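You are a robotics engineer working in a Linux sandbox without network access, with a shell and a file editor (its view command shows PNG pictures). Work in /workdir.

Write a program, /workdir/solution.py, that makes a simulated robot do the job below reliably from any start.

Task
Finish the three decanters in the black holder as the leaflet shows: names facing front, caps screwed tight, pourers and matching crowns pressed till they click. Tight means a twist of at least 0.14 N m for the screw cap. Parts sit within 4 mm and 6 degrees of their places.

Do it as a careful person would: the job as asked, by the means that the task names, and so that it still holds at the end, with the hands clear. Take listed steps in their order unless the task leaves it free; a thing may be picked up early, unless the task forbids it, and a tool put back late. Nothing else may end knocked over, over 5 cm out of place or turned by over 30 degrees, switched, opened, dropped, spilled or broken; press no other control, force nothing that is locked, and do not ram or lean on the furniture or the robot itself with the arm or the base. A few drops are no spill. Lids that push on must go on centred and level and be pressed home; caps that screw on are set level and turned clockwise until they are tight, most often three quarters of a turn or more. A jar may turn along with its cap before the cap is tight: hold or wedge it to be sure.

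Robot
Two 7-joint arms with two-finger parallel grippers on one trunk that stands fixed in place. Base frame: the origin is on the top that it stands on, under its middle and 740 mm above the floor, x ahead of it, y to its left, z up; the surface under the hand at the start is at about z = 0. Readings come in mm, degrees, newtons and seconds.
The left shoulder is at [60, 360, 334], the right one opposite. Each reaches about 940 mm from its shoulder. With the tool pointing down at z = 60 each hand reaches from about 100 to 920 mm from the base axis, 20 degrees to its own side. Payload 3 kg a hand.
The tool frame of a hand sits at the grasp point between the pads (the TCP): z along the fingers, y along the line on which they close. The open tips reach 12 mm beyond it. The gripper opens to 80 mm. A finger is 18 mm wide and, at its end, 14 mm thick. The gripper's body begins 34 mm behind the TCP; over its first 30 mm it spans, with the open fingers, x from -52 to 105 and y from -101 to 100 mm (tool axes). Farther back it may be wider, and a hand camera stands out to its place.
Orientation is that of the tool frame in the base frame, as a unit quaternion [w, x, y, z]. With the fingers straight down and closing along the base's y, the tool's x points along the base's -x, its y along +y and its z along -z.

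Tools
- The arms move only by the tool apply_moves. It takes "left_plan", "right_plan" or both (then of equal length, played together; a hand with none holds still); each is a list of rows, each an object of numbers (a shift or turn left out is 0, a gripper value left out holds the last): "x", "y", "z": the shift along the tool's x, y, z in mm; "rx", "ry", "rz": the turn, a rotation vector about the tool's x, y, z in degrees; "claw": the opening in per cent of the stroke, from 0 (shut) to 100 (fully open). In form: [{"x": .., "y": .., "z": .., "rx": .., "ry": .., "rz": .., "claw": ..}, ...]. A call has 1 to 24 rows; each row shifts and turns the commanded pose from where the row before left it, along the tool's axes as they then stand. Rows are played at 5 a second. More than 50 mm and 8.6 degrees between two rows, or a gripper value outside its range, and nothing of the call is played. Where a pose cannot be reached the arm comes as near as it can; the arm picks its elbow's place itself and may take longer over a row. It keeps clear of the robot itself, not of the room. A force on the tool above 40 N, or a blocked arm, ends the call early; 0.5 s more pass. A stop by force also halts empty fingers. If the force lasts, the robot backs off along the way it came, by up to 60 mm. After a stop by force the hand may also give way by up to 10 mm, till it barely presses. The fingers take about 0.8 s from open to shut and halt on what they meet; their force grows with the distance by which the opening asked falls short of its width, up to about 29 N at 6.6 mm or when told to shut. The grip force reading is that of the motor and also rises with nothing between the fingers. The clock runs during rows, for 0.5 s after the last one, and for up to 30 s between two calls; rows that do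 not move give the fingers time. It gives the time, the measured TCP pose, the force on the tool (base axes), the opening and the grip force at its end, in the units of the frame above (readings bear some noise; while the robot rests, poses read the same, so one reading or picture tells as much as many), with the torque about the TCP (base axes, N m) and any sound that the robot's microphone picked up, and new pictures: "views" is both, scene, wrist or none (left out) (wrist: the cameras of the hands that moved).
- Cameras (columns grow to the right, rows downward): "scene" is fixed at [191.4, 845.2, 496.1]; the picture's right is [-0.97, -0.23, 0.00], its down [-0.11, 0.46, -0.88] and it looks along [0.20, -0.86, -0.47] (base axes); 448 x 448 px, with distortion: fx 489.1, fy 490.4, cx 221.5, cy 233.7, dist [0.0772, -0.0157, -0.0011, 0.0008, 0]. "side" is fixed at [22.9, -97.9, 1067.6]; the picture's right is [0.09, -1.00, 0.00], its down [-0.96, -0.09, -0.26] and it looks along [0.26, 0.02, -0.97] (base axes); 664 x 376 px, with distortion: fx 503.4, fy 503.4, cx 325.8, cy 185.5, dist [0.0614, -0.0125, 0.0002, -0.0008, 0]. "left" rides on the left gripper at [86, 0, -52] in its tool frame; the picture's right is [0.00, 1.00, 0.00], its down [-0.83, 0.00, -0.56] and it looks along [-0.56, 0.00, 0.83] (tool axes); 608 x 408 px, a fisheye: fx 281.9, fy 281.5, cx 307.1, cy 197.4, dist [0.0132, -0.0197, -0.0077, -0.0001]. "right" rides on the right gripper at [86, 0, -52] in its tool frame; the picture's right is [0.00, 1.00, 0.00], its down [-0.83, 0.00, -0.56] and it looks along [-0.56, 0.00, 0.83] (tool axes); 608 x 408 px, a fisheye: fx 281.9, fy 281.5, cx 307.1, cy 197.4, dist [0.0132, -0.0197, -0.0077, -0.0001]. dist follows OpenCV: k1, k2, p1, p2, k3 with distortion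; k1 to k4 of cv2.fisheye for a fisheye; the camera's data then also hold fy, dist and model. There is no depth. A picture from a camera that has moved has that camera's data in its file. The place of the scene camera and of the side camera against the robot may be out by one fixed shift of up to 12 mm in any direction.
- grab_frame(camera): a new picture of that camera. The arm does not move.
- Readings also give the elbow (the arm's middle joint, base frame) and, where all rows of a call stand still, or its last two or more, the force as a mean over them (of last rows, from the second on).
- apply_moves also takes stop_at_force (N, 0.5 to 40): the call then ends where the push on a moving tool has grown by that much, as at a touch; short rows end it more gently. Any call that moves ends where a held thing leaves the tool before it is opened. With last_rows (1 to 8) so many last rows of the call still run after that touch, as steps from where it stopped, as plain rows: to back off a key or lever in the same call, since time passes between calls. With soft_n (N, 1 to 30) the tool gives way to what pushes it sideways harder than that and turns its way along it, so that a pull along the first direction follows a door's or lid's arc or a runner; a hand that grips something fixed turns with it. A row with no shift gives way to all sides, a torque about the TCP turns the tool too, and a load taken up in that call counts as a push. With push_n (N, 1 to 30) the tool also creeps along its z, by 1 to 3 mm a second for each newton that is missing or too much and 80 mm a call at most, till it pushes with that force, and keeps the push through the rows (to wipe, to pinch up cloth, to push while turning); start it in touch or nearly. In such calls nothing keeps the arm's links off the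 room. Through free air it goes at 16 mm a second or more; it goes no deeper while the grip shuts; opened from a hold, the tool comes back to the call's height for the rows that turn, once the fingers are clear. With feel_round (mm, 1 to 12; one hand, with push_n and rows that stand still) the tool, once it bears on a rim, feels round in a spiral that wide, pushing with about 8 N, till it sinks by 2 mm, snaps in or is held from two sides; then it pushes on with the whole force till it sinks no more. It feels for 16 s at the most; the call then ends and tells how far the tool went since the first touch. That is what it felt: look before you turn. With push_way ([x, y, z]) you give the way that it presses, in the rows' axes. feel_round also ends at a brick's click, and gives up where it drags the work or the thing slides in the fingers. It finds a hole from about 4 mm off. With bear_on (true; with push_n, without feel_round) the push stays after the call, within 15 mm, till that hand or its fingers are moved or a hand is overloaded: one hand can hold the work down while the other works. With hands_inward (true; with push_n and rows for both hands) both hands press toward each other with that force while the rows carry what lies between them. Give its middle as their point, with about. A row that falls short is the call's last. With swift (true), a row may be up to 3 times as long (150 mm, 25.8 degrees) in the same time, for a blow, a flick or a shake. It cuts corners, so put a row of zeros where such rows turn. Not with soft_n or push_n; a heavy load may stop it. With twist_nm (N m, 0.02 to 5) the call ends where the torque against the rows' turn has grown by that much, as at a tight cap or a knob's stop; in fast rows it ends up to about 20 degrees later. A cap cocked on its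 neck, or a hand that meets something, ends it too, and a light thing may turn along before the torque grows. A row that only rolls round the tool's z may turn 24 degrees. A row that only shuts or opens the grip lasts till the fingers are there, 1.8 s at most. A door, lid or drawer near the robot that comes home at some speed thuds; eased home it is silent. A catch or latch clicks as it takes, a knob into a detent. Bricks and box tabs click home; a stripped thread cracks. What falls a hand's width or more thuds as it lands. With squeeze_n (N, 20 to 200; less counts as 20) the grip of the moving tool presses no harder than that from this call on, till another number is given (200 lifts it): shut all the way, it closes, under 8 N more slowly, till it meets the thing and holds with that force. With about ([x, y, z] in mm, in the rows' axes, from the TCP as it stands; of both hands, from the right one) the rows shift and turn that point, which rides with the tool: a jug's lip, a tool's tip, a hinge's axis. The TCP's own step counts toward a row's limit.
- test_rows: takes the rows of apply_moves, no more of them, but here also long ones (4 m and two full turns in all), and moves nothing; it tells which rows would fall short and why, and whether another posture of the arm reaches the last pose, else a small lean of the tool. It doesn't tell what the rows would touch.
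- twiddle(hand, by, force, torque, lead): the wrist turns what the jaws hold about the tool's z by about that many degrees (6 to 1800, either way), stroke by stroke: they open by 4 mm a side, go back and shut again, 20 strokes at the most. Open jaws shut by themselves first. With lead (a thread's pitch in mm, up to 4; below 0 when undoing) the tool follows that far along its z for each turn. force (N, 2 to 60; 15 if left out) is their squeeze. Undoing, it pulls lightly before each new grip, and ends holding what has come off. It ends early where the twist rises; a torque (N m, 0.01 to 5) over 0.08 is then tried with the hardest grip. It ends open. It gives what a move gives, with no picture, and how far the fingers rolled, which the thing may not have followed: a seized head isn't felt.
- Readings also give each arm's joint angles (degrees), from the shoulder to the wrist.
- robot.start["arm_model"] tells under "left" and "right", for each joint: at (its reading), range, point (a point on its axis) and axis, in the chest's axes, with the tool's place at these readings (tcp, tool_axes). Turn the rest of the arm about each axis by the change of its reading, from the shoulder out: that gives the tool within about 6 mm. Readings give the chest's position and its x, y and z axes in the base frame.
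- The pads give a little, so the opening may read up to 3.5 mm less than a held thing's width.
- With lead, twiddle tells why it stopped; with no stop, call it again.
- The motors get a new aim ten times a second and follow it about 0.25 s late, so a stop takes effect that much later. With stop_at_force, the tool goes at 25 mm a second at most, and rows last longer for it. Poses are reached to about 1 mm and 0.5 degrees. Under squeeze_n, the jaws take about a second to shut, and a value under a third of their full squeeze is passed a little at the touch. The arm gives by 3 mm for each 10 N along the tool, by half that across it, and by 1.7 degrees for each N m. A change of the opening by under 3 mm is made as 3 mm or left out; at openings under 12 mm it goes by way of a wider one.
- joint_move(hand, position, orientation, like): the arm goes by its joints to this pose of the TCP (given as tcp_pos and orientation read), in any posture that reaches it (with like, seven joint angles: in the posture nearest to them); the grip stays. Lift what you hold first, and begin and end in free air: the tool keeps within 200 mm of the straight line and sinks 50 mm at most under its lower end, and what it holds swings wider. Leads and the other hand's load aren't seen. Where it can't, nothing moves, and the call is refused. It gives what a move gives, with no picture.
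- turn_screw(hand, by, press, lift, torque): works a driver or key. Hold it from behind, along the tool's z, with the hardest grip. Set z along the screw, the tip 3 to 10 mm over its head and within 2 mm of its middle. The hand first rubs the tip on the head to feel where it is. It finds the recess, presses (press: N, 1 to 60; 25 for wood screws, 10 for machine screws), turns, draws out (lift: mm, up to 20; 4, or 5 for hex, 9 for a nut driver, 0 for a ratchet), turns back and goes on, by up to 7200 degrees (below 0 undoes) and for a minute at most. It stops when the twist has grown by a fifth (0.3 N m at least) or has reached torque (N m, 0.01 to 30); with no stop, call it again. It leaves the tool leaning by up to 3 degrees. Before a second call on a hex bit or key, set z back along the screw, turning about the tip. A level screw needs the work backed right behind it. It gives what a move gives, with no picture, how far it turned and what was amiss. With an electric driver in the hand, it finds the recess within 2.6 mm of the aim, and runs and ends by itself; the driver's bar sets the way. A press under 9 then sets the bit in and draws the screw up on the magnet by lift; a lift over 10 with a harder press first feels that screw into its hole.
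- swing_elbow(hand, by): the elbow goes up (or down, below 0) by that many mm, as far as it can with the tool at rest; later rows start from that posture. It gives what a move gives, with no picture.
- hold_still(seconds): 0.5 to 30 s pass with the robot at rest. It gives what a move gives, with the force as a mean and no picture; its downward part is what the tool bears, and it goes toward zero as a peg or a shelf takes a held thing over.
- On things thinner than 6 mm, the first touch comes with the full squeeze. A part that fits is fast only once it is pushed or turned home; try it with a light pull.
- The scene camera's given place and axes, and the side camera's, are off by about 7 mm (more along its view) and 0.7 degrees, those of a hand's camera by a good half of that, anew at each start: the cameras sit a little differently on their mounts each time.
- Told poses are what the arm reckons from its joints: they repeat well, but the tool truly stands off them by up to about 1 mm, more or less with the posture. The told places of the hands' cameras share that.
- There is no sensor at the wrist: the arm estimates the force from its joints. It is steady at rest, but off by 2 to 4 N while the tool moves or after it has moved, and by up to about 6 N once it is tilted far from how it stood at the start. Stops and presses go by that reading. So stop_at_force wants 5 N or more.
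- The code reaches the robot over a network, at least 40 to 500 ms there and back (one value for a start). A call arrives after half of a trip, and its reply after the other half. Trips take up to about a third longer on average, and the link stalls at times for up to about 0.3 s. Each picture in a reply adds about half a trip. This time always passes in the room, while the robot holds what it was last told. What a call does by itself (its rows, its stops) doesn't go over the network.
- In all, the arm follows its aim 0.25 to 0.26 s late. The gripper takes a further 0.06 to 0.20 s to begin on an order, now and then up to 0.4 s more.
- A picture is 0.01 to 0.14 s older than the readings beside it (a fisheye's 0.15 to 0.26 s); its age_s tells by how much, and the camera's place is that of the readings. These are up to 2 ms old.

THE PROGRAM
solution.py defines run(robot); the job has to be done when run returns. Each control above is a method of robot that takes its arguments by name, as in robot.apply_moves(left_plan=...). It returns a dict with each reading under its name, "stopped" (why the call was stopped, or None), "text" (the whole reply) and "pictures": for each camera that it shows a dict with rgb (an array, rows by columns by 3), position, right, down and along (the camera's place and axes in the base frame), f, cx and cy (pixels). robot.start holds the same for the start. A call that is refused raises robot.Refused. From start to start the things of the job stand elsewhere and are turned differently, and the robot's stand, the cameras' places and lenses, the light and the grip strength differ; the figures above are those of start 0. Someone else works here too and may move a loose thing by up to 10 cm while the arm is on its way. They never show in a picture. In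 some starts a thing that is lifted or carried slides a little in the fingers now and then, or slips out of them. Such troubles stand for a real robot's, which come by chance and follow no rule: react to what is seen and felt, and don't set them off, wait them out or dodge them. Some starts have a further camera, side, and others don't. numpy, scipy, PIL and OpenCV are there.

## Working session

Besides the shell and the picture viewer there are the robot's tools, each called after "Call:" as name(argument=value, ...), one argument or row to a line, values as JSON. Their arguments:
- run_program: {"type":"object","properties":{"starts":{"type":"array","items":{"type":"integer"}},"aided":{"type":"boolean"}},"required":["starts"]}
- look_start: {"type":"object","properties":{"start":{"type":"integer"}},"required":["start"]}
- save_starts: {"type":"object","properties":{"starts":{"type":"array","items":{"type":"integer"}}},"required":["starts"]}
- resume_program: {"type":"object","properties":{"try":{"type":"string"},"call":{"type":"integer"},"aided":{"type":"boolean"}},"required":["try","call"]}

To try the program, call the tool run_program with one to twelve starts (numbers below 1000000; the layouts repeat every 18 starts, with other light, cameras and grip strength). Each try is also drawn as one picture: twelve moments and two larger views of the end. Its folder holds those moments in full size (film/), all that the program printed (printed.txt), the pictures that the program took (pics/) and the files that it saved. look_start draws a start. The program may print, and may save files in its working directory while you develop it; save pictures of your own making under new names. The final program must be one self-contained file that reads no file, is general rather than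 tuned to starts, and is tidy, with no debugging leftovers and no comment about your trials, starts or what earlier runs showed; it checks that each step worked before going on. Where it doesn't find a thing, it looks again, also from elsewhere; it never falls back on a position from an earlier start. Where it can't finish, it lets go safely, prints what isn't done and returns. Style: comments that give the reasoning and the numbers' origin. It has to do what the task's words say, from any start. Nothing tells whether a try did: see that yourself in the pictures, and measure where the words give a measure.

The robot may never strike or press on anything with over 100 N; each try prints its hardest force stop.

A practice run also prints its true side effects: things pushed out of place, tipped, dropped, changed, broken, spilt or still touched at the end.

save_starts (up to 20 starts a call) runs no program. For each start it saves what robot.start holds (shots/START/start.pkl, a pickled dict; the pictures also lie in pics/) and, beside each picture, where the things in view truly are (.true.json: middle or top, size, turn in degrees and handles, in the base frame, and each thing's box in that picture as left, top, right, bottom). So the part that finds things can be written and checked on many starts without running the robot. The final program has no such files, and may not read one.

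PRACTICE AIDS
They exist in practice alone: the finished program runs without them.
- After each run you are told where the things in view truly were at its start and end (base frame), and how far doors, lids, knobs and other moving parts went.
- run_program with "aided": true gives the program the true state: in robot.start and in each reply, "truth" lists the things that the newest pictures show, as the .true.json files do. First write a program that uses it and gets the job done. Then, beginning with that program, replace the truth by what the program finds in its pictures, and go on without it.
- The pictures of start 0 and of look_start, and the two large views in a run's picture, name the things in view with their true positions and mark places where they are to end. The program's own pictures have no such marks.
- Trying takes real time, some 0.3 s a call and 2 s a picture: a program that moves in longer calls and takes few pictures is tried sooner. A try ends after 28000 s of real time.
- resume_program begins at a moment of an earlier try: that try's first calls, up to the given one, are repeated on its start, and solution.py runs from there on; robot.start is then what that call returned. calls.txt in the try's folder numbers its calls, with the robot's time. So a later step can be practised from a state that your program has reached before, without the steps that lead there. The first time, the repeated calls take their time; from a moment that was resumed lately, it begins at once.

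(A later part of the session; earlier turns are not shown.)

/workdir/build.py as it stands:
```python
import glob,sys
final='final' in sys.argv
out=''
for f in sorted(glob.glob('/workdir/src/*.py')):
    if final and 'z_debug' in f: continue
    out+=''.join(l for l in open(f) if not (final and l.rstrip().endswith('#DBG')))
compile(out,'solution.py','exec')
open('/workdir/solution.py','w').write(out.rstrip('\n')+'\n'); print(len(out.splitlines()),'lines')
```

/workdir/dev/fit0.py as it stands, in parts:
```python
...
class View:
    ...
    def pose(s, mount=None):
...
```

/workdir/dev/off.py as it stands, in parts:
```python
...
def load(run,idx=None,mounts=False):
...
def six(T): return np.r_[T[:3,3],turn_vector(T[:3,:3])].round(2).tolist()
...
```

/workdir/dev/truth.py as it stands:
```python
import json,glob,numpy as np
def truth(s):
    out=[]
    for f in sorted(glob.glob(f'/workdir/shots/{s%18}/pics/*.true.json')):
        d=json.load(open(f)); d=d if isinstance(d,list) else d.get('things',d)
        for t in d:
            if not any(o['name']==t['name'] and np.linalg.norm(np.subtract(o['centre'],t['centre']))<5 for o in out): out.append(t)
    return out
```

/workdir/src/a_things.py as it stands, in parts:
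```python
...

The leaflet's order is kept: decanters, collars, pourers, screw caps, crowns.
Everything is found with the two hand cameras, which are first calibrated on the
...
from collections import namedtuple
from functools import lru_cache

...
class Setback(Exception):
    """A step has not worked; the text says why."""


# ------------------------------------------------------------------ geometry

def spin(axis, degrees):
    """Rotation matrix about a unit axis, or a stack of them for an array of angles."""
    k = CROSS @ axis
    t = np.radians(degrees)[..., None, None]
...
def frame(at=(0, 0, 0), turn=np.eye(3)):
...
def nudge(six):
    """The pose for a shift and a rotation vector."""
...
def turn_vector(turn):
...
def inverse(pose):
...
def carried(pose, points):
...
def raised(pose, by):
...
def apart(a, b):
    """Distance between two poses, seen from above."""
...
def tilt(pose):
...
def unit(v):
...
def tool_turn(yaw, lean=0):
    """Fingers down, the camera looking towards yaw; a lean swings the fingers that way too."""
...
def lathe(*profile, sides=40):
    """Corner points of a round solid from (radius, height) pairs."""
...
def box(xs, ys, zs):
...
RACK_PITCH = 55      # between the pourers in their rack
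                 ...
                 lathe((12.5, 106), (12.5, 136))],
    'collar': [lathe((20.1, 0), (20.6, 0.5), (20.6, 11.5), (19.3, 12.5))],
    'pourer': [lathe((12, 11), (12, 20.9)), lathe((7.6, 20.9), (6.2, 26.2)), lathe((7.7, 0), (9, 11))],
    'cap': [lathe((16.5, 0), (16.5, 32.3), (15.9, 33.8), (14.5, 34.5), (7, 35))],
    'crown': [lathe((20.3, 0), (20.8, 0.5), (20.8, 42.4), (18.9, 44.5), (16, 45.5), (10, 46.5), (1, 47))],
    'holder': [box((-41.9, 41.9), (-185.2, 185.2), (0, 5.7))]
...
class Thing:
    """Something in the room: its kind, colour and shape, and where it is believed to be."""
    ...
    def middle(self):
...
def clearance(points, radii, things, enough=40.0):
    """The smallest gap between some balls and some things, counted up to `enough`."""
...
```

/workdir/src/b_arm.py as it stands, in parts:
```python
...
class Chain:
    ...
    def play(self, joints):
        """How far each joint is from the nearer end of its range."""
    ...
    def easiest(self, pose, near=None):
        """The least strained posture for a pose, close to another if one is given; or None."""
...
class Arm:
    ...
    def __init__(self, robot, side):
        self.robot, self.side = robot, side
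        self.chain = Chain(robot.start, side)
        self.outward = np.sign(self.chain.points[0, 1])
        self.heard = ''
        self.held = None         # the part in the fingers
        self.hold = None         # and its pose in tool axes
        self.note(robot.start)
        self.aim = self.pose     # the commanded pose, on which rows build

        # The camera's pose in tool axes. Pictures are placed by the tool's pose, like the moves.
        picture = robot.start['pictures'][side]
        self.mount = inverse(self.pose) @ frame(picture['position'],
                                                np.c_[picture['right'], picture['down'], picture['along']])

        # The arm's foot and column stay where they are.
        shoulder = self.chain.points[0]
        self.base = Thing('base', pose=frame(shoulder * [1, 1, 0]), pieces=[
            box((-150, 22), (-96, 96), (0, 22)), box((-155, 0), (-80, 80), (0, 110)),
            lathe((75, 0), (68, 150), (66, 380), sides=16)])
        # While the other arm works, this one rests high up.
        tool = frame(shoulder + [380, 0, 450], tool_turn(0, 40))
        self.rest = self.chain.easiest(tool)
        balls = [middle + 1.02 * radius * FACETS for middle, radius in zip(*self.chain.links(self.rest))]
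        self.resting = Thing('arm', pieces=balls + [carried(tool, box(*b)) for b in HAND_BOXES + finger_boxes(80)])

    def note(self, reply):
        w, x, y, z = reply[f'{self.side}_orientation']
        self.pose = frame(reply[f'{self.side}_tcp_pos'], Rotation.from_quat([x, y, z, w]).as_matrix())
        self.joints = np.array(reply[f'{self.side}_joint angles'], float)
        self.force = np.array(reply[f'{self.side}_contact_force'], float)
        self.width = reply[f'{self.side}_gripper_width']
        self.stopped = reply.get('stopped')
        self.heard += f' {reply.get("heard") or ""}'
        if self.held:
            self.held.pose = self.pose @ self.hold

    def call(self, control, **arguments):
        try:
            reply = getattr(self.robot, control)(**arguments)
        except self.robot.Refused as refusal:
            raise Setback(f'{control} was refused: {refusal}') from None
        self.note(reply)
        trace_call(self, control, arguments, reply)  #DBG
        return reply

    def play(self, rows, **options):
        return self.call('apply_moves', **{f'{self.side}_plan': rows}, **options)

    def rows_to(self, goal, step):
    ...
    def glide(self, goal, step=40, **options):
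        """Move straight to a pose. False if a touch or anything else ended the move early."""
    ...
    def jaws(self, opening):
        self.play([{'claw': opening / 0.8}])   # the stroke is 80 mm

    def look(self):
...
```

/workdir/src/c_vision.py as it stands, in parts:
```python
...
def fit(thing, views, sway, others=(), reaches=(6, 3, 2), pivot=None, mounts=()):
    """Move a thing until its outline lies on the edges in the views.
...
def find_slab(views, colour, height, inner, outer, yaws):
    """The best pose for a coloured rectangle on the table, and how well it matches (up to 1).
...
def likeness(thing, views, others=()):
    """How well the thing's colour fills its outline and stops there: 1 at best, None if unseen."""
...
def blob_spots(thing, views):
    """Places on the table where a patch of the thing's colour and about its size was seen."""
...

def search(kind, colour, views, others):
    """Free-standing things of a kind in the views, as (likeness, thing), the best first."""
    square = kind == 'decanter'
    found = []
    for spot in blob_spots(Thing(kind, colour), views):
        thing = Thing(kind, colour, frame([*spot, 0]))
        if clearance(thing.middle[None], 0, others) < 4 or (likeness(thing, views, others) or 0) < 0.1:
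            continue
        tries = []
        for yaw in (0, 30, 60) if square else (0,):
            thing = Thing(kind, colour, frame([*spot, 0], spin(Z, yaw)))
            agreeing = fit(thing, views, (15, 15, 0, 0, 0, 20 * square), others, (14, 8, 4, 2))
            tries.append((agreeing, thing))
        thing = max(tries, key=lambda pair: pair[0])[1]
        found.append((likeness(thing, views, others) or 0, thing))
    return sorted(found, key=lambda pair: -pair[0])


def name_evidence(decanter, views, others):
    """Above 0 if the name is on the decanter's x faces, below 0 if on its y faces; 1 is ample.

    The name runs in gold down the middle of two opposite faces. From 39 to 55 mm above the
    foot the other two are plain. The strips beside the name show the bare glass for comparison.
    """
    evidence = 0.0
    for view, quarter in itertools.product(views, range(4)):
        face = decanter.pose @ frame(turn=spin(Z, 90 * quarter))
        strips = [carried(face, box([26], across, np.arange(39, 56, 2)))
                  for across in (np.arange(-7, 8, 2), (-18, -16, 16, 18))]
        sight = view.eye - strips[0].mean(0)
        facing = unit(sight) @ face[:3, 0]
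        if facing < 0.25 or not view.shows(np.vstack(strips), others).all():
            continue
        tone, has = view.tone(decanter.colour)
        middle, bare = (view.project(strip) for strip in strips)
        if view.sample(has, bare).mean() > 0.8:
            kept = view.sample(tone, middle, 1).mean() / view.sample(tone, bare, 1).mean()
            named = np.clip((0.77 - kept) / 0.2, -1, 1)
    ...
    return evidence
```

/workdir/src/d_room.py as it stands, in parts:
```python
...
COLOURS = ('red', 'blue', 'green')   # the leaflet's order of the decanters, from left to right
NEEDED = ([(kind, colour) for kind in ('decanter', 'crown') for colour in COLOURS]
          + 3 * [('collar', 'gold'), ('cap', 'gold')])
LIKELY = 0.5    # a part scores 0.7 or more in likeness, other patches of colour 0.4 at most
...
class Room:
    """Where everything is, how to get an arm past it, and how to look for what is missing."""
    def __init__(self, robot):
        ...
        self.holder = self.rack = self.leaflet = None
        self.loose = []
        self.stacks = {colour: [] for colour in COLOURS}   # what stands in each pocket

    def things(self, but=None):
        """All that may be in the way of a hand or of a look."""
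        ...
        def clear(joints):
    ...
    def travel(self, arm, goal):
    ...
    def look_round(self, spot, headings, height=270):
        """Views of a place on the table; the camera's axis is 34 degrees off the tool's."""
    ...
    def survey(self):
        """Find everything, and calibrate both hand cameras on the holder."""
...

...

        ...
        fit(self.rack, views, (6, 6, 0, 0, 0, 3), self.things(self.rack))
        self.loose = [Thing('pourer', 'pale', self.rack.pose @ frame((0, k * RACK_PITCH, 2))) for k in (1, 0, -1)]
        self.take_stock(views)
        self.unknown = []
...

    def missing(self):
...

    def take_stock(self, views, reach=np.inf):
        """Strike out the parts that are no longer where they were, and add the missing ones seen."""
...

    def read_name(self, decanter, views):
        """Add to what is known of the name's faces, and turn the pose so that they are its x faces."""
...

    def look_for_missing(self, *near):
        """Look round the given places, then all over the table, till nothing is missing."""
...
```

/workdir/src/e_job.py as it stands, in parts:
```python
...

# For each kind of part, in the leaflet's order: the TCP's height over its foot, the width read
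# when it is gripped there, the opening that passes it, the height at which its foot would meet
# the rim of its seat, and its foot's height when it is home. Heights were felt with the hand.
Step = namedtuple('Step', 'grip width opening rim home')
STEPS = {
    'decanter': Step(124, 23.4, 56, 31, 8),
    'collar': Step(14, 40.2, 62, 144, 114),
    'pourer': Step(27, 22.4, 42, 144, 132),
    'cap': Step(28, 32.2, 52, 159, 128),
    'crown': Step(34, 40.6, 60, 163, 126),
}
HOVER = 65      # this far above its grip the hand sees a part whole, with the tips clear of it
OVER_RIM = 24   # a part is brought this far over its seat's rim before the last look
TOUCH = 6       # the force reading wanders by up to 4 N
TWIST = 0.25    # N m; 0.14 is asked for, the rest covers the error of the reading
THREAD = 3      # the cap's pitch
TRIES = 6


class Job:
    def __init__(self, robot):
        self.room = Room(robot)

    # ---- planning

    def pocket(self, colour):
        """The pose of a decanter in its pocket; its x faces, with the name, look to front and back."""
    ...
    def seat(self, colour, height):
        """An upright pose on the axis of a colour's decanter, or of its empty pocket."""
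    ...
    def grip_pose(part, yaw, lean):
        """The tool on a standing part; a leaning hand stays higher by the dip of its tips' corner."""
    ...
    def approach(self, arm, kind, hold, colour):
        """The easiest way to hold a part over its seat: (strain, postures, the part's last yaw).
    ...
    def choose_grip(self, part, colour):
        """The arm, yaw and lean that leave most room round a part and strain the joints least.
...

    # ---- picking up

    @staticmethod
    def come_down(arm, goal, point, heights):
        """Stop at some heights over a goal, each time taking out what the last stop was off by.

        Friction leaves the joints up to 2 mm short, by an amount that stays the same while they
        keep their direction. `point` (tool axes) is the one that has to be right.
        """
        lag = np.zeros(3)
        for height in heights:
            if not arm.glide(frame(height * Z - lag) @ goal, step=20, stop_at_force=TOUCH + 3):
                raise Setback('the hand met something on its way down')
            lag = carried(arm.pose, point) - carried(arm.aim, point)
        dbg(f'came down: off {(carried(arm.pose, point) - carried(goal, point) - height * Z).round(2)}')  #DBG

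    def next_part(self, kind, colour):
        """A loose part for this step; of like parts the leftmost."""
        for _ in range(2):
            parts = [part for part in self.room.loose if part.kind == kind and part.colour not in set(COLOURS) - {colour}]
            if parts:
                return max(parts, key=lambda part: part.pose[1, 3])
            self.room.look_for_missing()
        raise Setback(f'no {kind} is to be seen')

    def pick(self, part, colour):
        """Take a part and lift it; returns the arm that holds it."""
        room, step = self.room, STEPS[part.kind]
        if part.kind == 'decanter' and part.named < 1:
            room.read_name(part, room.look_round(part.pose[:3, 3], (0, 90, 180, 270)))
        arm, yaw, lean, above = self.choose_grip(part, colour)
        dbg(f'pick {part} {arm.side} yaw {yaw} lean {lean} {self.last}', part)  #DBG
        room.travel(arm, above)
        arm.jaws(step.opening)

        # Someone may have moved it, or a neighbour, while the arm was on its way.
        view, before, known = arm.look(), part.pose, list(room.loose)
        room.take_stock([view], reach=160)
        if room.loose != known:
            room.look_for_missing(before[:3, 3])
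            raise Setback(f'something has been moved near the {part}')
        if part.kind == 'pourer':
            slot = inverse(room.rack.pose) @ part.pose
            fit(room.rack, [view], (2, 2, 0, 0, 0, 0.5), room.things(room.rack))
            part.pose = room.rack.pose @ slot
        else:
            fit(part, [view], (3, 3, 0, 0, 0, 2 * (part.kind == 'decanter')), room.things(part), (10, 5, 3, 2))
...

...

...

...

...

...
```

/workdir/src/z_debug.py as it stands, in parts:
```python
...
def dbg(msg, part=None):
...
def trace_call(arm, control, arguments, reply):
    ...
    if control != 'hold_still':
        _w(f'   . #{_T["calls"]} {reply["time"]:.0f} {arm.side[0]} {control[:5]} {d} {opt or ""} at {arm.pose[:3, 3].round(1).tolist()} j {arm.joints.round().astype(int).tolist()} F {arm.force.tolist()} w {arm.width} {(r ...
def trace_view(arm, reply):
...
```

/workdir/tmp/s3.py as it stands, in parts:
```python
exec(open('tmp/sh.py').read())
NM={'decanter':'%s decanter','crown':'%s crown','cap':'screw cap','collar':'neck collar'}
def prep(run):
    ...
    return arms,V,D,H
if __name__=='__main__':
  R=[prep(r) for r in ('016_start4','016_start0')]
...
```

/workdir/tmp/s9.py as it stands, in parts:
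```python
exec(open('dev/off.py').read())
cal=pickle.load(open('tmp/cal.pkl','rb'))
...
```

```bash
cd /workdir; python3 - <<'E'
p='src/a_things.py'; s=open(p).read()
s=s.replace("lathe((20.1, 0), (20.6, 0.5), (20.6, 11.5), (19.3, 12.5))","lathe((20.5, 0), (20.9, 0.4), (20.9, 11.6), (20.5, 12))")
s=s.replace("lathe((16.5, 0), (16.5, 32.3), (15.9, 33.8), (14.5, 34.5), (7, 35))","lathe((16.1, 0), (16.6, 0.5), (16.6, 33), (16, 34.5), (14.8, 35.2))")
s=s.replace("lathe((20.3, 0), (20.8, 0.5), (20.8, 42.4), (18.9, 44.5), (16, 45.5), (10, 46.5), (1, 47))","lathe((20.4, 0), (20.8, 0.4), (20.8, 42), (19.6, 44.1), (17.5, 45), (10, 46.5), (1, 47))")
open(p,'w').write(s)

p='src/b_arm.py'; s=open(p).read()
s=s.replace("""        self.heard = ''
        self.held""","""        self.heard = ''
        self.opening = 80        # what the fingers were last opened to
        self.held""")
s=s.replace("""        self.force = np.array(reply[f'{self.side}_contact_force'], float)
""","""        self.force = np.array(reply[f'{self.side}_contact_force'], float)  #DBG
""")
s=s.replace("""        trace_call(self, control, arguments, reply)  #DBG
        return reply
""","""        trace_call(self, control, arguments, reply)  #DBG
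        if self.held and (self.width < STEPS[self.held.kind].width - 4 or 'left the' in (self.stopped or '')):
            lost, self.held, self.aim = self.held, None, self.pose
            raise Slipped(lost)
        return reply
""")
s=s.replace("""        self.play([{'claw': opening / 0.8}])   # the stroke is 80 mm
""","""        self.opening = opening or self.opening
        self.play([{'claw': opening / 0.8}])   # the stroke is 80 mm
""")
open(p,'w').write(s)

p='src/a_things.py'; s=open(p).read()
s=s.replace('''    """A step has not worked; the text says why."""
''','''    """A step has not worked; the text says why."""


class Slipped(Setback):
    def __init__(self, part):
        super().__init__(f'the {part} has slipped out of the fingers')
        self.part = part
''')
open(p,'w').write(s)

p='src/d_room.py'; s=open(p).read()
s=s.replace("""        self.loose = []
        self.stacks""","""        self.loose = []
        self.last_seen = []   # where parts were that have gone since
        self.stacks""")
a=s.index("    def take_stock(self"); b=s.index("    def read_name(self")
s=s[:a]+'''    def strike_out(self, views, reach=250):
        """Forget the loose parts that the views show to be gone from their places."""
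        for part in list(self.loose):
            near = [view for view in views if apart(view.tool, part.pose) < reach]
            score = likeness(part, near, self.things(part))
            if score is not None and score < LIKELY:
                dbg(f'struck out {part} {score:.2f}', part)  #DBG
                self.loose.remove(part)
                self.last_seen.append(part.middle)

    def take_stock(self, views):
        """Add the missing parts that the views show."""
        # The tall things come first, as they hide others. Collars and caps compete for the gold patches.
        for kinds in (('decanter',), ('crown',), ('cap', 'collar')):
            found = [pair for kind, colour in sorted(set(self.missing())) if kind in kinds
                     for pair in search(kind, colour, views, self.things())]
            for score, part in sorted(found, key=lambda pair: -pair[0]):
                if (score > LIKELY and (part.kind, part.colour) in self.missing()
                        and clearance(np.r_[part.middle[:2], 5][None], 0, self.things()) > 5):
                    self.loose.append(part)
                    if part.kind == 'decanter':
                        self.read_name(part, views)
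                    dbg(f'found {part} {score:.2f} named {part.named:.1f}', part)  #DBG

'''+s[b:]
a=s.index("    def look_for_missing(self")
s=s[:a]+'''    def look_for_missing(self):
        """Look round where parts were last seen, then all over the table, till nothing is missing."""
        spots, self.last_seen = self.last_seen, []
        for spot in (*spots, *itertools.product((380, 180), (0, -170, 170, -380, 380))):
            if not self.missing():
                return
            views = self.look_round(spot, (0, 120, 240))
            self.strike_out(views, reach=300)
            self.take_stock(views)


'''
open(p,'w').write(s)

p='src/e_job.py'; s=open(p).read()
a=s.index("# For each kind of part"); b=s.index("class Job:")
s=s[:a]+'''# For each kind of part, in the leaflet's order: the TCP's height over its foot, the width read
# when it is gripped there, and the opening that passes it. Then the height of its foot where it
# would meet the rim of its seat, where it comes to rest inside, and where it is home.
# The heights were felt with the hand.
Step = namedtuple('Step', 'grip width opening rim rest home')
STEPS = {
    'decanter': Step(124, 23.4, 56, 31, 8, 8),
    'collar': Step(14, 40.2, 62, 144, 114, 114),
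    'pourer': Step(27, 22.4, 42, 144, 133.5, 132),
    'cap': Step(28, 32.2, 52, 159, 134.5, 128),
    'crown': Step(34, 40.6, 60, 163, 127, 126),
}
HOVER = 65      # this far above its grip the hand sees a part whole, with the tips clear of it
OVER_RIM = 24   # a part is brought this far over its seat's rim before the last look
TOUCH = 6       # the force reading wanders by up to 4 N
TWIST = 0.25    # N m; 0.14 is asked for, the rest covers the error of the reading
THREAD = 3      # the cap's pitch
TRIES = 6
# Where to try a part that lands on the rim: the fits have about 1 mm of play. The first
# figure is along the camera's view, where the part's place in the fingers is least sure.
SHIFTS = [(0, 0), (1.1, 0), (-1.1, 0), (0, 1.1), (0, -1.1), *lathe((2.2, 0), sides=8)[:, :2]]


'''+s[b:]
a=s.index("    # ---- picking up")
s=s[:a]+'''    # ---- picking up

    @staticmethod
    def come_down(arm, goal, point, heights):
        """Stop at some heights over a goal, each time taking out what the stops so far were off by.

        Friction leaves the joints up to 2 mm short, by an amount that stays about the same while
        they keep their direction. `point` (tool axes) is the one that has to be right.
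        """
        lag = None
        for height in heights:
            if not arm.glide(frame(height * Z - (0 if lag is None else lag)) @ goal, step=20, stop_at_force=TOUCH + 3):
                return False
            off = carried(arm.pose, point) - carried(arm.aim, point)
            lag = off if lag is None else 0.7 * off + 0.3 * lag
        dbg(f'came down: off {(carried(arm.pose, point) - carried(goal, point) - height * Z).round(2)}')  #DBG
        return True

    def next_part(self, kind, colour):
        """A loose part for this step: of like parts the least tried, then the leftmost."""
        if self.room.last_seen:
            self.room.look_for_missing()
        for _ in range(2):
            parts = [part for part in self.room.loose if part.kind == kind and part.colour not in set(COLOURS) - {colour}]
            if parts:
                return min(parts, key=lambda part: (part.tried, -part.pose[1, 3]))
            self.room.look_for_missing()
        raise Setback(f'no {kind} is to be seen')

    def pick(self, part, colour):
        """Take a part and lift it; returns the arm that holds it."""
        room, step = self.room, STEPS[part.kind]
        part.tried += 1
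        if part.kind == 'decanter' and part.named < 1:
            room.read_name(part, room.look_round(part.middle, (0, 90, 180, 270)))
        arm, yaw, lean, above = self.choose_grip(part, colour)
        dbg(f'pick {part} {arm.side} yaw {yaw} lean {lean} {self.last}', part)  #DBG
        room.travel(arm, above)
        arm.jaws(step.opening)

        # Someone may have moved it, or a neighbour, while the arm was on its way.
        view = arm.look()
        room.strike_out([view])
        if room.last_seen:
            raise Setback(f'something has been moved near the {part}')
        before = part.pose  #DBG
        fit(part, [view], (3, 3, 0, 0, 0, 2 * (part.kind == 'decanter')), room.things(part),
            (4, 3, 2) if part.kind == 'pourer' else (10, 5, 3, 2))
        dbg(f'refit by {(part.pose - before)[:2, 3].round(1)} like {likeness(part, [view], room.things(part))}', part)  #DBG

        if not self.come_down(arm, self.grip_pose(part, yaw, lean), np.zeros(3), (30, 12, 0)):
            raise Setback(f'the hand met something on its way to the {part}')
        arm.jaws(0)
        if abs(arm.width - step.width) > 2.5:
            raise Setback(f'the fingers closed on {arm.width} mm, which is not the {part}')
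        room.loose.remove(part)
        self.origin = part.pose
        arm.held, arm.hold = part, inverse(arm.pose) @ part.pose
        arm.hold[1, 3] -= carried(arm.hold, step.grip * Z)[1]   # the fingers have centred it
        if not arm.glide(raised(arm.aim, 22), step=8) or not arm.glide(raised(arm.aim, 25), step=25):
            raise Setback(f'the {part} did not come up')
        return arm

    # ---- putting on

    def measure_hold(self, arm, view):
        """See how the part sits in the fingers; it can slide and swing only between their faces."""
        part, others = arm.held, self.room.things(arm.held)
        held, square = part.pose, part.kind == 'decanter'
        across = unit(np.cross(arm.pose[:3, 1], held[:3, 2]))
        pivot = frame(arm.pose[:3, 3], np.c_[across, np.cross(held[:3, 2], across), held[:3, 2]])
        agreeing = fit(part, [view], (1.5, 1, 0.4, 0.2, 0.3, 3 * square), others, (6, 3, 2), pivot)
        best = (1.15 * agreeing, part.pose)   # a slide has to fit clearly better
        dbg(f'   tight {agreeing}/{len(part.miss)} {(inverse(pivot) @ part.pose @ inverse(held) @ pivot)[:3, 3].round(1)}')  #DBG
        for x, z, swing in itertools.product((-5, 0, 5), (-9, -4.5, 0, 4.5), (-10, 0, 10)):
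            part.pose = pivot @ nudge(np.array([x, 0, z, 0, swing, 0])) @ inverse(pivot) @ held
            agreeing = fit(part, [view], (4, 1, 4, 0.3, 6, 3 * square), others, (9, 4, 2), pivot)
            best = max(best, (agreeing, part.pose), key=lambda pair: pair[0])
        part.pose = best[1]
        arm.hold = inverse(arm.pose) @ part.pose
        change = inverse(pivot) @ part.pose @ inverse(held) @ pivot
        dbg(f'hold n {best[0]:.0f} change {change[:3, 3].round(1)} {turn_vector(change[:3, :3]).round(1)} like {likeness(part, [view], others)}', part)  #DBG
        return np.linalg.norm(change[:3, 3]) > 4 or tilt(change) > 3

    def lower(self, arm, height, force=TOUCH, step=5):
        """Lower the held part's foot towards a height. True if it got there without a touch."""
        return arm.glide(raised(arm.aim, height - (arm.aim @ arm.hold)[2, 3]), step=step, stop_at_force=force)

    def line_up(self, arm, colour):
        """Bring the held part over its seat and measure both; returns the tool's pose at the rim."""
        room, part = self.room, arm.held
        for _ in range(3):
            _, postures, yaw = self.approach(arm, part.kind, arm.hold, colour)
            if postures is None:
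                raise Setback(f'the {arm.side} arm does not reach the {colour} pocket')
            views = []
            for joints in postures:
                room.travel(arm, joints)
                views.append(arm.look())
            if not self.measure_hold(arm, views[-1]):
                break
        room.strike_out(views)
        if part.kind != 'decanter':
            # Each view tells best what lies across it; with both, the arm's own error drops out.
            decanter = room.stacks[colour][0]
            before = decanter.pose  #DBG
            fit(decanter, views, (1.5, 1.5, 0, 0, 0, 2), room.things(decanter))
            dbg(f'seat moved {(decanter.pose - before)[:2, 3].round(2)}', decanter)  #DBG
        return self.seat(colour, STEPS[part.kind].rim) @ frame(turn=spin(Z, yaw)) @ inverse(arm.hold)

    def set_on(self, arm, colour, shifts):
        """Lower the held part past the rim of its seat till it rests.

        If it lands on the rim it is lifted and tried a little to one side: sliding it across
        would drag the decanter, which stands only 20 mm deep in its pocket.
        """
        part, step = arm.held, STEPS[arm.held.kind]
        goal = self.line_up(arm, colour)
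        ahead = unit(np.cross(goal[:3, 1], Z))
        for along, across in shifts:
            arm.heard = ''
            shift = along * ahead + across * np.cross(Z, ahead)
            if (self.come_down(arm, frame(shift) @ goal, arm.hold[:3, 3], (12, 7, 3))
                    and self.lower(arm, step.rim - 5, step=1.5)):
                self.lower(arm, step.rest - 4, step=4)
            height = part.pose[2, 3]
            dbg(f'touched at {height:.1f} rest {step.rest} shift {along:.1f},{across:.1f} off {((part.pose - goal @ arm.hold)[:3, 3] @ np.c_[ahead, np.cross(Z, ahead)]).round(1)} heard {arm.heard.strip()}', part)  #DBG
            if height < step.rest + 3:
                return
            arm.glide(raised(arm.aim, step.rim + 18 - height), step=8)
        raise Setback(f'the {part} does not go on')

    def press_home(self, arm):
        """Press till the part clicks. The arm gives 3 mm for 10 N, so it aims that much deeper."""
        for force in (22, 28, 34):
            if 'snap' in arm.heard or 'click' in arm.heard:
                return
            self.lower(arm, arm.held.pose[2, 3] - 4 - 0.3 * force, force, step=2)
            arm.glide(arm.pose)
        if 'snap' not in arm.heard and 'click' not in arm.heard:
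            raise Setback(f'the {arm.held} did not click')

    def screw_tight(self, arm, cap):
        """Turn the cap that rests on the thread; the square pocket keeps the decanter from turning."""
        look = -arm.pose[:3, 0]
        upright = frame(cap.pose[:3, 3] + (STEPS['cap'].rest - STEPS['cap'].home + STEPS['cap'].grip) * Z,
                        tool_turn(np.degrees(np.arctan2(look[1], look[0]))))
        if tilt(upright @ inverse(arm.pose)) > 2 or np.linalg.norm((upright - arm.pose)[:3, 3]) > 1.5:
            arm.glide(upright)
        top = arm.pose[2, 3]
        for _ in range(3):
            arm.call('twiddle', hand=arm.side, by=1080, force=15, torque=TWIST, lead=THREAD)
            arm.aim = arm.pose
            if 'torque asked' in (arm.stopped or ''):
                break
        dbg(f'screwed, sunk {top - arm.pose[2, 3]:.1f}')  #DBG
        if 'torque asked' not in (arm.stopped or '') or top - arm.pose[2, 3] < THREAD:
            raise Setback('the cap did not come tight')

    def inspect(self, arm, part):
        """Step back and see that a part sits where it should, and a decanter's name faces front."""
        room = self.room
        arm.glide(raised(arm.pose, HOVER + 10), step=20)
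        views = [arm.look()]
        if part.kind == 'decanter':
            views += room.look_round(part.middle, (180,)) or room.look_round(part.middle, (0,))
            fit(part, views, (1, 1, 0, 0, 0, 2), room.things(part))
            dbg(f'name {name_evidence(part, views, room.things(part)):.2f}')  #DBG
        room.strike_out(views)
        dbg(f'mounted {part} like {likeness(part, views, room.things(part))}', part)  #DBG

    def mount(self, kind, colour, again):
        """One step of the leaflet, for one decanter."""
        room, step = self.room, STEPS[kind]
        arm = next((arm for arm in room.arms if arm.held), None) or self.pick(self.next_part(kind, colour), colour)
        part = arm.held
        self.set_on(arm, colour, SHIFTS if again else SHIFTS[:5])
        if kind in ('pourer', 'crown'):
            self.press_home(arm)
        arm.held = None
        arm.jaws(step.opening)
        part.pose = self.seat(colour, step.home)
        if kind == 'cap':
            self.screw_tight(arm, part)
        room.stacks[colour].append(part)
        self.inspect(arm, part)

    def recover(self, setback):
        """After a setback: open empty fingers, and get the hands up."""
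        if isinstance(setback, Slipped):
            self.room.last_seen.append(setback.part.middle)
        for arm in self.room.arms:
            if not arm.held and arm.width < arm.opening - 5:
                arm.jaws(arm.opening)
            if arm.pose[2, 3] < 230:
                arm.glide(raised(arm.pose, 40), step=10)

    def persist(self, task, name):
        """Try a task again after each setback; the task is told whether it has failed before."""
        setback = None
        for attempt in range(TRIES):
            try:
                if setback:
                    self.recover(setback)
                task(attempt > 0)
                return True
            except Setback as latest:
                setback = latest
                print(f'{name}: {setback}')
                dbg(f'SETBACK {name}: {setback}', getattr(setback, 'part', None))  #DBG
        return False

    def withdraw(self):
        """Put back what is still held, and take both hands away."""
        room = self.room
        for arm in room.arms:
            if arm.held:
                over = arm.chain.easiest(raised(self.origin @ inverse(arm.hold), 30), arm.joints)
                if over is not None:
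                    room.travel(arm, over)
                    self.lower(arm, self.origin[2, 3] - 6, step=3)
                    room.loose.append(arm.held)
                    arm.held = None
                    arm.jaws(arm.opening)
                    arm.glide(raised(arm.pose, HOVER), step=20)
        for arm in room.arms:
            room.travel(arm, arm.rest)

    def finish(self):
        """Work through the leaflet; returns the steps left undone."""
        steps = list(itertools.product(STEPS, reversed(COLOURS)))
        if self.persist(lambda again: self.room.survey(), 'survey'):
            while steps and self.persist(partial(self.mount, *steps[0]), '{1} {0}'.format(*steps[0])):
                steps.pop(0)
        self.persist(lambda again: self.withdraw(), 'withdrawing')
        return steps


def run(robot):
    undone = Job(robot).finish()
    print('not done: ' + ', '.join(f'{colour} {kind}' for kind, colour in undone) if undone else 'done')
'''
s=s.replace("""        self.room = Room(robot)
""","""        self.room = Room(robot)
        self.origin = None   # where the part in the hand was picked up
""")
open(p,'w').write(s)
p='src/a_things.py'; s=open(p).read()
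s=s.replace("from functools import lru_cache","from functools import lru_cache, partial")
open(p,'w').write(s)
p='src/z_debug.py'; s=open(p).read()
s=s.replace("F {arm.force.tolist()} w","F {arm.force.tolist()} T {reply[arm.side + \"_torque\"]} lag {(arm.pose - arm.aim)[:3, 3].round(1).tolist() if 0 else \"\"} w".replace(' lag {(arm.pose - arm.aim)[:3, 3].round(1).tolist() if 0 else ""}',''))
open(p,'w').write(s)
E
python3 build.py; grep -h "stopped\|stop" runs/0*/log.txt | sed 's/.* w [0-9.]* //' | sed 's/[0-9.]\+/N/g' | cut -c1-150 | sort | uniq -c | sort -rn | head -20; grep -rh "leave\|left the\|slip" runs/*/calls.txt runs/*/printed.txt | head
```

```text
1360 lines
    154  
     19 stopped in row N (left hand): the force on the tool changed by as much as was asked; the commanded pose now lies on the row's line, as far along as th
     15 stopped in row N (right hand): the force on the tool changed by as much as was asked; the commanded pose now lies on the row's line, as far along as t
      6 SETBACK red crown: the red crown stopped N mm short of its place
      1 SETBACK blue decanter: the blue decanter stopped N mm short of its place
      1  {'heard': 'snap'}
```

```bash
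cd /workdir; python3 - <<'E'
p='src/d_room.py'; s=open(p).read()
s=s.replace("+ 3 * [('collar', 'gold'), ('cap', 'gold')])","+ 3 * [('collar', 'gold'), ('pourer', 'pale'), ('cap', 'gold')])")
s=s.replace("""        self.loose = [Thing('pourer', 'pale', self.rack.pose @ frame((0, k * RACK_PITCH, 2))) for k in (1, 0, -1)]
""","")
s=s.replace('''        """Add the missing parts that the views show."""
''','''        """Add the missing parts that the views show."""
        for slot in (-1, 0, 1):
            pourer = Thing('pourer', 'pale', self.rack.pose @ frame((0, slot * RACK_PITCH, 2)))
            if (('pourer', 'pale') in self.missing() and all(apart(pourer.pose, part.pose) > 10 for part in self.loose)
                    and (likeness(pourer, views, self.things()) or 0) > LIKELY):
                self.loose.append(pourer)
                dbg(f'found {pourer} {likeness(pourer, views, self.things(pourer)):.2f}', pourer)  #DBG
''')
open(p,'w').write(s)
E
cat > tmp/sv.py <<'E'
# offline survey on saved views
exec(open('dev/off.py').read())
NM={'decanter':'%s decanter','crown':'%s crown','cap':'screw cap','collar':'neck collar','pourer':'pourer'}
LOG=[]
def dbg(m,part=None): LOG.append((m,part))
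def survey(run,n=14):
    arms,V=load(run,range(1,n+1)); s=int(run.split('start')[1]); R=Room.__new__(Room); R.arms=list(arms.values())
    for a,y in zip(R.arms,(360,-360)): a.held=None; a.base=Thing('base',pose=frame((60,y,0)),pieces=[box((-150,22),(-96,96),(0,22)),box((-155,0),(-80,80),(0,110)),lathe((75,0),(68,150),(66,380),sides=16)])
    R.mast=Thing('mast',pieces=[box((-60,88),(-30,30),(0,105)),lathe((55,0),(55,60)),lathe((32,0),(32,1100))]); R.loose=[]; R.last_seen=[]; R.stacks={c:[] for c in COLOURS}; R.holder=R.rack=R.leaflet=None
    hi=[v for v in V if v.tool[2,3]>350]; out=''
    p,m=find_slab(hi,'black',15,(-42,42,184),(-70,70,212),range(-90,90,3)); R.holder=Thing('holder','black',p); out+=f'holder {m:.2f} '
    p,m=find_slab(hi,'pale',0,(0,40,210),(-40,40,250),range(-30,31,2)); R.leaflet=Thing('leaflet','pale',p); out+=f'leaflet {m:.2f} {six(p)[:2]} {six(p)[5]} '
    fit(R.holder,V,(10,10,0,0,0,3),reaches=(12,8,5,3,2,2),mounts=R.arms)
    p,m=find_slab(V,'wood',14,(-22,22,85),(-42,42,105),range(-90,90,3)); R.rack=Thing('rack','wood',p); fit(R.rack,V,(6,6,0,0,0,3),R.things(R.rack)); out+=f'rack {m:.2f} {six(R.rack.pose)[:2]} '
    R.take_stock(V); return R,V,out,s
if __name__=='__main__':
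  for run in sys.argv[1:]:
    LOG.clear(); R,V,out,s=survey(run); T=truth(s)
    for m,t in LOG:
        nm=NM[t.kind].replace('%s',t.colour); tt=min([x for x in T if x['name']==nm],key=lambda x:np.linalg.norm(np.array(x['centre'][:2])-t.pose[:2,3])); e=np.linalg.norm(t.pose[:2,3]-tt['centre'][:2])
        out+=f' {t.kind[:3]} {m.split()[-3 if "named" in m else -1]}({e:.1f})'
        if t.kind=='decanter': out+=f'y{(six(t.pose)[5]+90-tt["yaw"]+90)%180-90:.1f}n{t.named:.1f}'
    print(run,out,'MISSING' if R.missing() else '',R.missing())
E
python3 tmp/sv.py 014_start{0,1,2,3,5,6,7,8,9} 016_start0 016_start4 015_start9
```

```text
014_start0 holder 0.90 leaflet 0.82 [456.0, 52.0] 0.0 rack 0.55 [244.59, -370.41]  pou 0.67(0.7) pou 0.71(0.6) pou 0.79(0.5) dec 0.92(0.6)y-1.2n4.6 dec 0.80(0.2)y0.2n6.2 dec 0.68(0.5)y-0.5n4.8 cro 0.94(0.8) cro 0.93(0.4) cro 0.91(0.1) col 1.00(0.7) col 1.00(0.5) col 1.00(0.2) cap 1.00(0.2) cap 0.96(0.6) cap 0.95(0.4)  []
014_start1 holder 0.86 leaflet 0.92 [516.0, 40.0] 2.0 rack 0.57 [244.97, -269.92]  pou 0.86(0.1) pou 0.85(0.1) pou 0.94(0.1) dec 0.89(0.6)y-0.0n3.4 dec 0.88(1.6)y0.2n3.6 dec 0.87(0.9)y-0.3n3.1 cro 0.99(0.9) cro 0.96(0.5) cro 0.94(1.1) cap 1.00(0.7) col 1.00(0.9) col 1.00(0.8) col 1.00(0.7) cap 0.96(0.5) cap 0.96(0.6)  []
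014_start2 holder 0.90 leaflet 0.86 [524.0, -80.0] 0.0 rack 0.57 [243.63, -370.23]  pou 0.79(1.6) pou 0.78(1.4) pou 0.81(1.1) dec 0.94(1.0)y-2.0n3.3 dec 0.84(1.1)y-0.1n6.0 dec 0.78(1.0)y1.5n6.2 cro 0.99(1.2) cro 0.96(0.9) cro 0.94(1.6) cap 1.00(1.7) col 1.00(0.5) col 1.00(0.9) cap 1.00(0.7) col 1.00(0.8) cap 1.00(1.3)  []
014_start3 holder 0.87 leaflet 0.83 [508.0, -20.0] 2.0 rack 0.54 [244.75, -270.08]  pou 0.82(0.5) pou 0.89(0.3) pou 0.91(0.1) dec 0.98(0.6)y0.3n3.3 dec 0.83(0.5)y-0.0n5.4 dec 0.70(0.5)y0.4n4.8 cro 0.98(0.6) cro 0.93(0.9) cro 0.93(0.3) col 1.00(0.3) col 1.00(0.2) col 1.00(0.4) cap 0.99(0.4) cap 0.95(0.4) cap 0.93(0.5)  []
014_start5 holder 0.86 leaflet 0.82 [460.0, 88.0] 4.0 rack 0.55 [244.36, -370.56]  pou 0.76(0.9) pou 0.72(0.9) pou 0.76(0.8) dec 0.79(1.0)y-0.8n6.3 dec 0.77(0.6)y-0.4n1.2 dec 0.72(0.2)y-0.1n6.2 cro 0.98(0.6) cro 0.93(0.9) cro 0.92(0.4) cap 1.00(1.3) col 1.00(0.3) col 1.00(0.9) cap 1.00(0.7) cap 1.00(0.1) col 0.95(1.0)  []
014_start6 holder 0.83 leaflet 0.79 [520.0, 76.0] 4.0 rack 0.56 [245.29, -320.34]  pou 0.81(0.5) pou 0.83(0.4) pou 0.91(0.4) dec 0.87(1.0)y1.6n2.9 dec 0.84(0.2)y-0.5n4.6 dec 0.72(0.6)y-0.1n5.2 cro 0.97(0.4) cro 0.94(0.3) cro 0.94(0.3) col 1.00(0.5) col 1.00(0.3) cap 0.97(0.8) col 0.97(0.1) cap 0.91(0.3) cap 0.88(0.2)  []
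014_start7 holder 0.93 leaflet 0.87 [500.0, 16.0] 4.0 rack 0.54 [245.07, -369.46]  pou 0.75(0.5) pou 0.79(0.5) pou 0.82(0.5) dec 0.93(0.9)y0.7n3.8 dec 0.88(5.1)y5.3n4.8 dec 0.81(1.1)y-1.2n5.9 cro 0.99(2.0) cro 0.94(1.5) cro 0.83(0.9) col 1.00(0.1) col 1.00(1.2) col 1.00(0.7) cap 1.00(1.3) cap 1.00(0.7) cap 0.98(1.0)  []
014_start8 holder 0.89 leaflet 0.89 [536.0, -32.0] 2.0 rack 0.52 [245.02, -371.06]  pou 0.76(1.1) pou 0.74(1.1) pou 0.77(1.1) dec 0.93(0.5)y0.8n4.3 dec 0.79(0.5)y-0.7n7.1 dec 0.70(0.4)y-0.6n5.1 cro 0.99(0.9) cro 0.93(0.9) cro 0.93(0.9) col 1.00(0.4) col 1.00(0.7) cap 0.98(0.6) cap 0.95(1.1) col 0.94(0.6) cap 0.93(1.3)  []
014_start9 holder 0.80 leaflet 0.78 [532.0, 168.0] 2.0 rack 0.55 [244.55, -270.14]  pou 0.81(0.5) pou 0.88(0.5) pou 0.94(0.4) dec 0.94(0.9)y0.8n2.7 dec 0.84(1.9)y0.9n3.3 dec 0.71(1.6)y0.1n4.4 cro 0.98(1.6) cro 0.94(0.3) cro 0.93(1.3) col 1.00(1.0) cap 1.00(0.4) col 0.99(1.1) cap 0.99(0.9) cap 0.98(0.7) col 0.95(1.1)  []
016_start0 holder 0.90 leaflet 0.82 [456.0, 52.0] 0.0 rack 0.57 [244.35, -370.4]  pou 0.65(0.9) pou 0.74(0.8) pou 0.79(0.6) dec 0.91(0.7)y-1.3n4.1 dec 0.79(0.4)y0.4n6.6 dec 0.65(0.3)y-0.2n4.6 cro 0.95(0.9) cro 0.93(0.2) cro 0.93(0.7) col 1.00(0.6) col 1.00(0.4) col 1.00(0.3) cap 0.99(0.2) cap 0.97(0.6) cap 0.96(0.7)  []
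016_start4 holder 0.85 leaflet 0.84 [520.0, 0.0] 2.0 rack 0.54 [244.96, -270.13]  pou 0.87(0.2) pou 0.85(0.1) pou 0.93(0.1) dec 0.78(0.9)y-0.5n4.5 dec 0.76(0.5)y0.7n6.8 dec 0.68(0.6)y-0.3n4.0 cro 0.99(0.4) cro 0.92(0.5) cro 0.91(0.7) cap 1.00(0.3) col 1.00(0.8) col 1.00(0.4) col 1.00(0.2) cap 0.95(0.1) cap 0.94(0.3)  []Traceback (most recent call last):
  File "/workdir/tmp/sv.py", line 18, in <module>
    LOG.clear(); R,V,out,s=survey(run); T=truth(s)
                           ~~~~~~^^^^^
  File "/workdir/tmp/sv.py", line 13, in survey
    fit(R.holder,V,(10,10,0,0,0,3),reaches=(12,8,5,3,2,2),mounts=R.arms)
    ~~~^^^^^^^^^^^^^^^^^^^^^^^^^^^^^^^^^^^^^^^^^^^^^^^^^^^^^^^^^^^^^^^^^
  File "/workdir/src/c_vision.py", line 182, in fit
    miss = misses(state)
  File "/workdir/src/c_vision.py", line 172, in misses
    apply(values)
    ~~~~~^^^^^^^^
  File "/workdir/src/c_vision.py", line 169, in apply
    arm.mount = mounted[k] @ nudge(values[6 * k + 6:6 * k + 12])
                ~~~~~~~~~~~^~~~~~~~~~~~~~~~~~~~~~~~~~~~~~~~~~~~~
ValueError: matmul: Input operand 0 does not have enough dimensions (has 0, gufunc core with signature (n?,k),(k,m?)->(n?,m?) requires 1)
```

```bash
cd /workdir; python3 - <<'E'
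p='src/d_room.py'; s=open(p).read()
old=s[s.index("            for score, part in sorted(found"):s.index("    def read_name(self")]
new='''            known = len(self.loose)
            for score, part in sorted(found, key=lambda pair: -pair[0]):
                if (score > LIKELY and (part.kind, part.colour) in self.missing()
                        and clearance(np.r_[part.middle[:2], 5][None], 0, self.things()) > 5):
                    self.loose.append(part)
                    part.score = score  #DBG
            for part in self.loose[known:]:
                if part.kind == 'decanter':   # once more, now that it is known which hides which
                    settle(part, views, self.things(part), (-12, 0, 12))
                    self.read_name(part, views)
                dbg(f'found {part} {part.score:.2f} named {part.named:.1f}', part)  #DBG

'''
s=s.replace(old,new)
open(p,'w').write(s)
p='src/c_vision.py'; s=open(p).read()
old=s[s.index("def search(kind"):s.index("def name_evidence")]
new='''def settle(thing, views, others, yaws):
    """Fit a standing thing from afar; a square one from several turns, of which the best is kept."""
    square, start, tries = thing.kind == 'decanter', thing.pose, []
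    for yaw in yaws if square else (0,):
        thing.pose = start @ frame(turn=spin(Z, yaw))
        tries.append((fit(thing, views, (15, 15, 0, 0, 0, 20 * square), others, (14, 8, 4, 2)), thing.pose))
    thing.pose = max(tries, key=lambda pair: pair[0])[1]


def search(kind, colour, views, others):
    """Free-standing things of a kind in the views, as (likeness, thing)."""
    found = []
    for spot in blob_spots(Thing(kind, colour), views):
        thing = Thing(kind, colour, frame([*spot, 0]))
        if clearance(thing.middle[None], 0, others) > 4 and (likeness(thing, views, others) or 0) > 0.1:
            settle(thing, views, others, (0, 30, 60))
            found.append((likeness(thing, views, others) or 0, thing))
    return found


'''
s=s.replace(old,new)
open(p,'w').write(s)
p='src/e_job.py'; s=open(p).read()
s=s.replace("""        fit(part, [view], (3, 3, 0, 0, 0, 2 * (part.kind == 'decanter')), room.things(part),
            (4, 3, 2) if part.kind == 'pourer' else (10, 5, 3, 2))
""","""        if part.kind == 'pourer':
            fit(part, [view], (1.5, 1.5, 0, 0, 0, 0), room.things(part), (4, 3, 2))
        else:
            settle(part, [view], room.things(part), (-6, 0, 6))
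""")
open(p,'w').write(s)
E
sed -i 's/ 016_start4 015_start9//' tmp/sv.py; python3 tmp/sv.py 014_start{7,2,9} | cut -c1-260; python3 build.py
```

```text
014_start7 holder 0.93 leaflet 0.87 [500.0, 16.0] 4.0 rack 0.54 [245.07, -369.46]  pou 0.75(0.5) pou 0.79(0.5) pou 0.82(0.5) dec 0.93(0.9)y0.8n3.8 dec 0.88(0.9)y-0.2n6.1 dec 0.81(1.1)y-1.2n5.9 cro 0.99(2.0) cro 0.94(1.5) cro 0.83(0.9) col 1.00(0.1) col 1.00(1.
014_start2 holder 0.90 leaflet 0.86 [524.0, -80.0] 0.0 rack 0.57 [243.63, -370.23]  pou 0.79(1.6) pou 0.78(1.4) pou 0.81(1.1) dec 0.94(0.4)y0.4n3.2 dec 0.84(1.1)y0.8n6.0 dec 0.78(1.0)y1.5n6.2 cro 0.99(1.2) cro 0.96(0.9) cro 0.94(1.6) cap 1.00(1.7) col 1.00(0.5
014_start9 holder 0.80 leaflet 0.78 [532.0, 168.0] 2.0 rack 0.55 [244.55, -270.14]  pou 0.81(0.5) pou 0.88(0.5) pou 0.94(0.4) dec 0.94(0.9)y0.8n2.7 dec 0.84(1.9)y1.0n3.3 dec 0.71(1.6)y0.2n4.4 cro 0.98(1.6) cro 0.94(0.3) cro 0.93(1.3) col 1.00(1.0) cap 1.00(0.4
1373 lines
```

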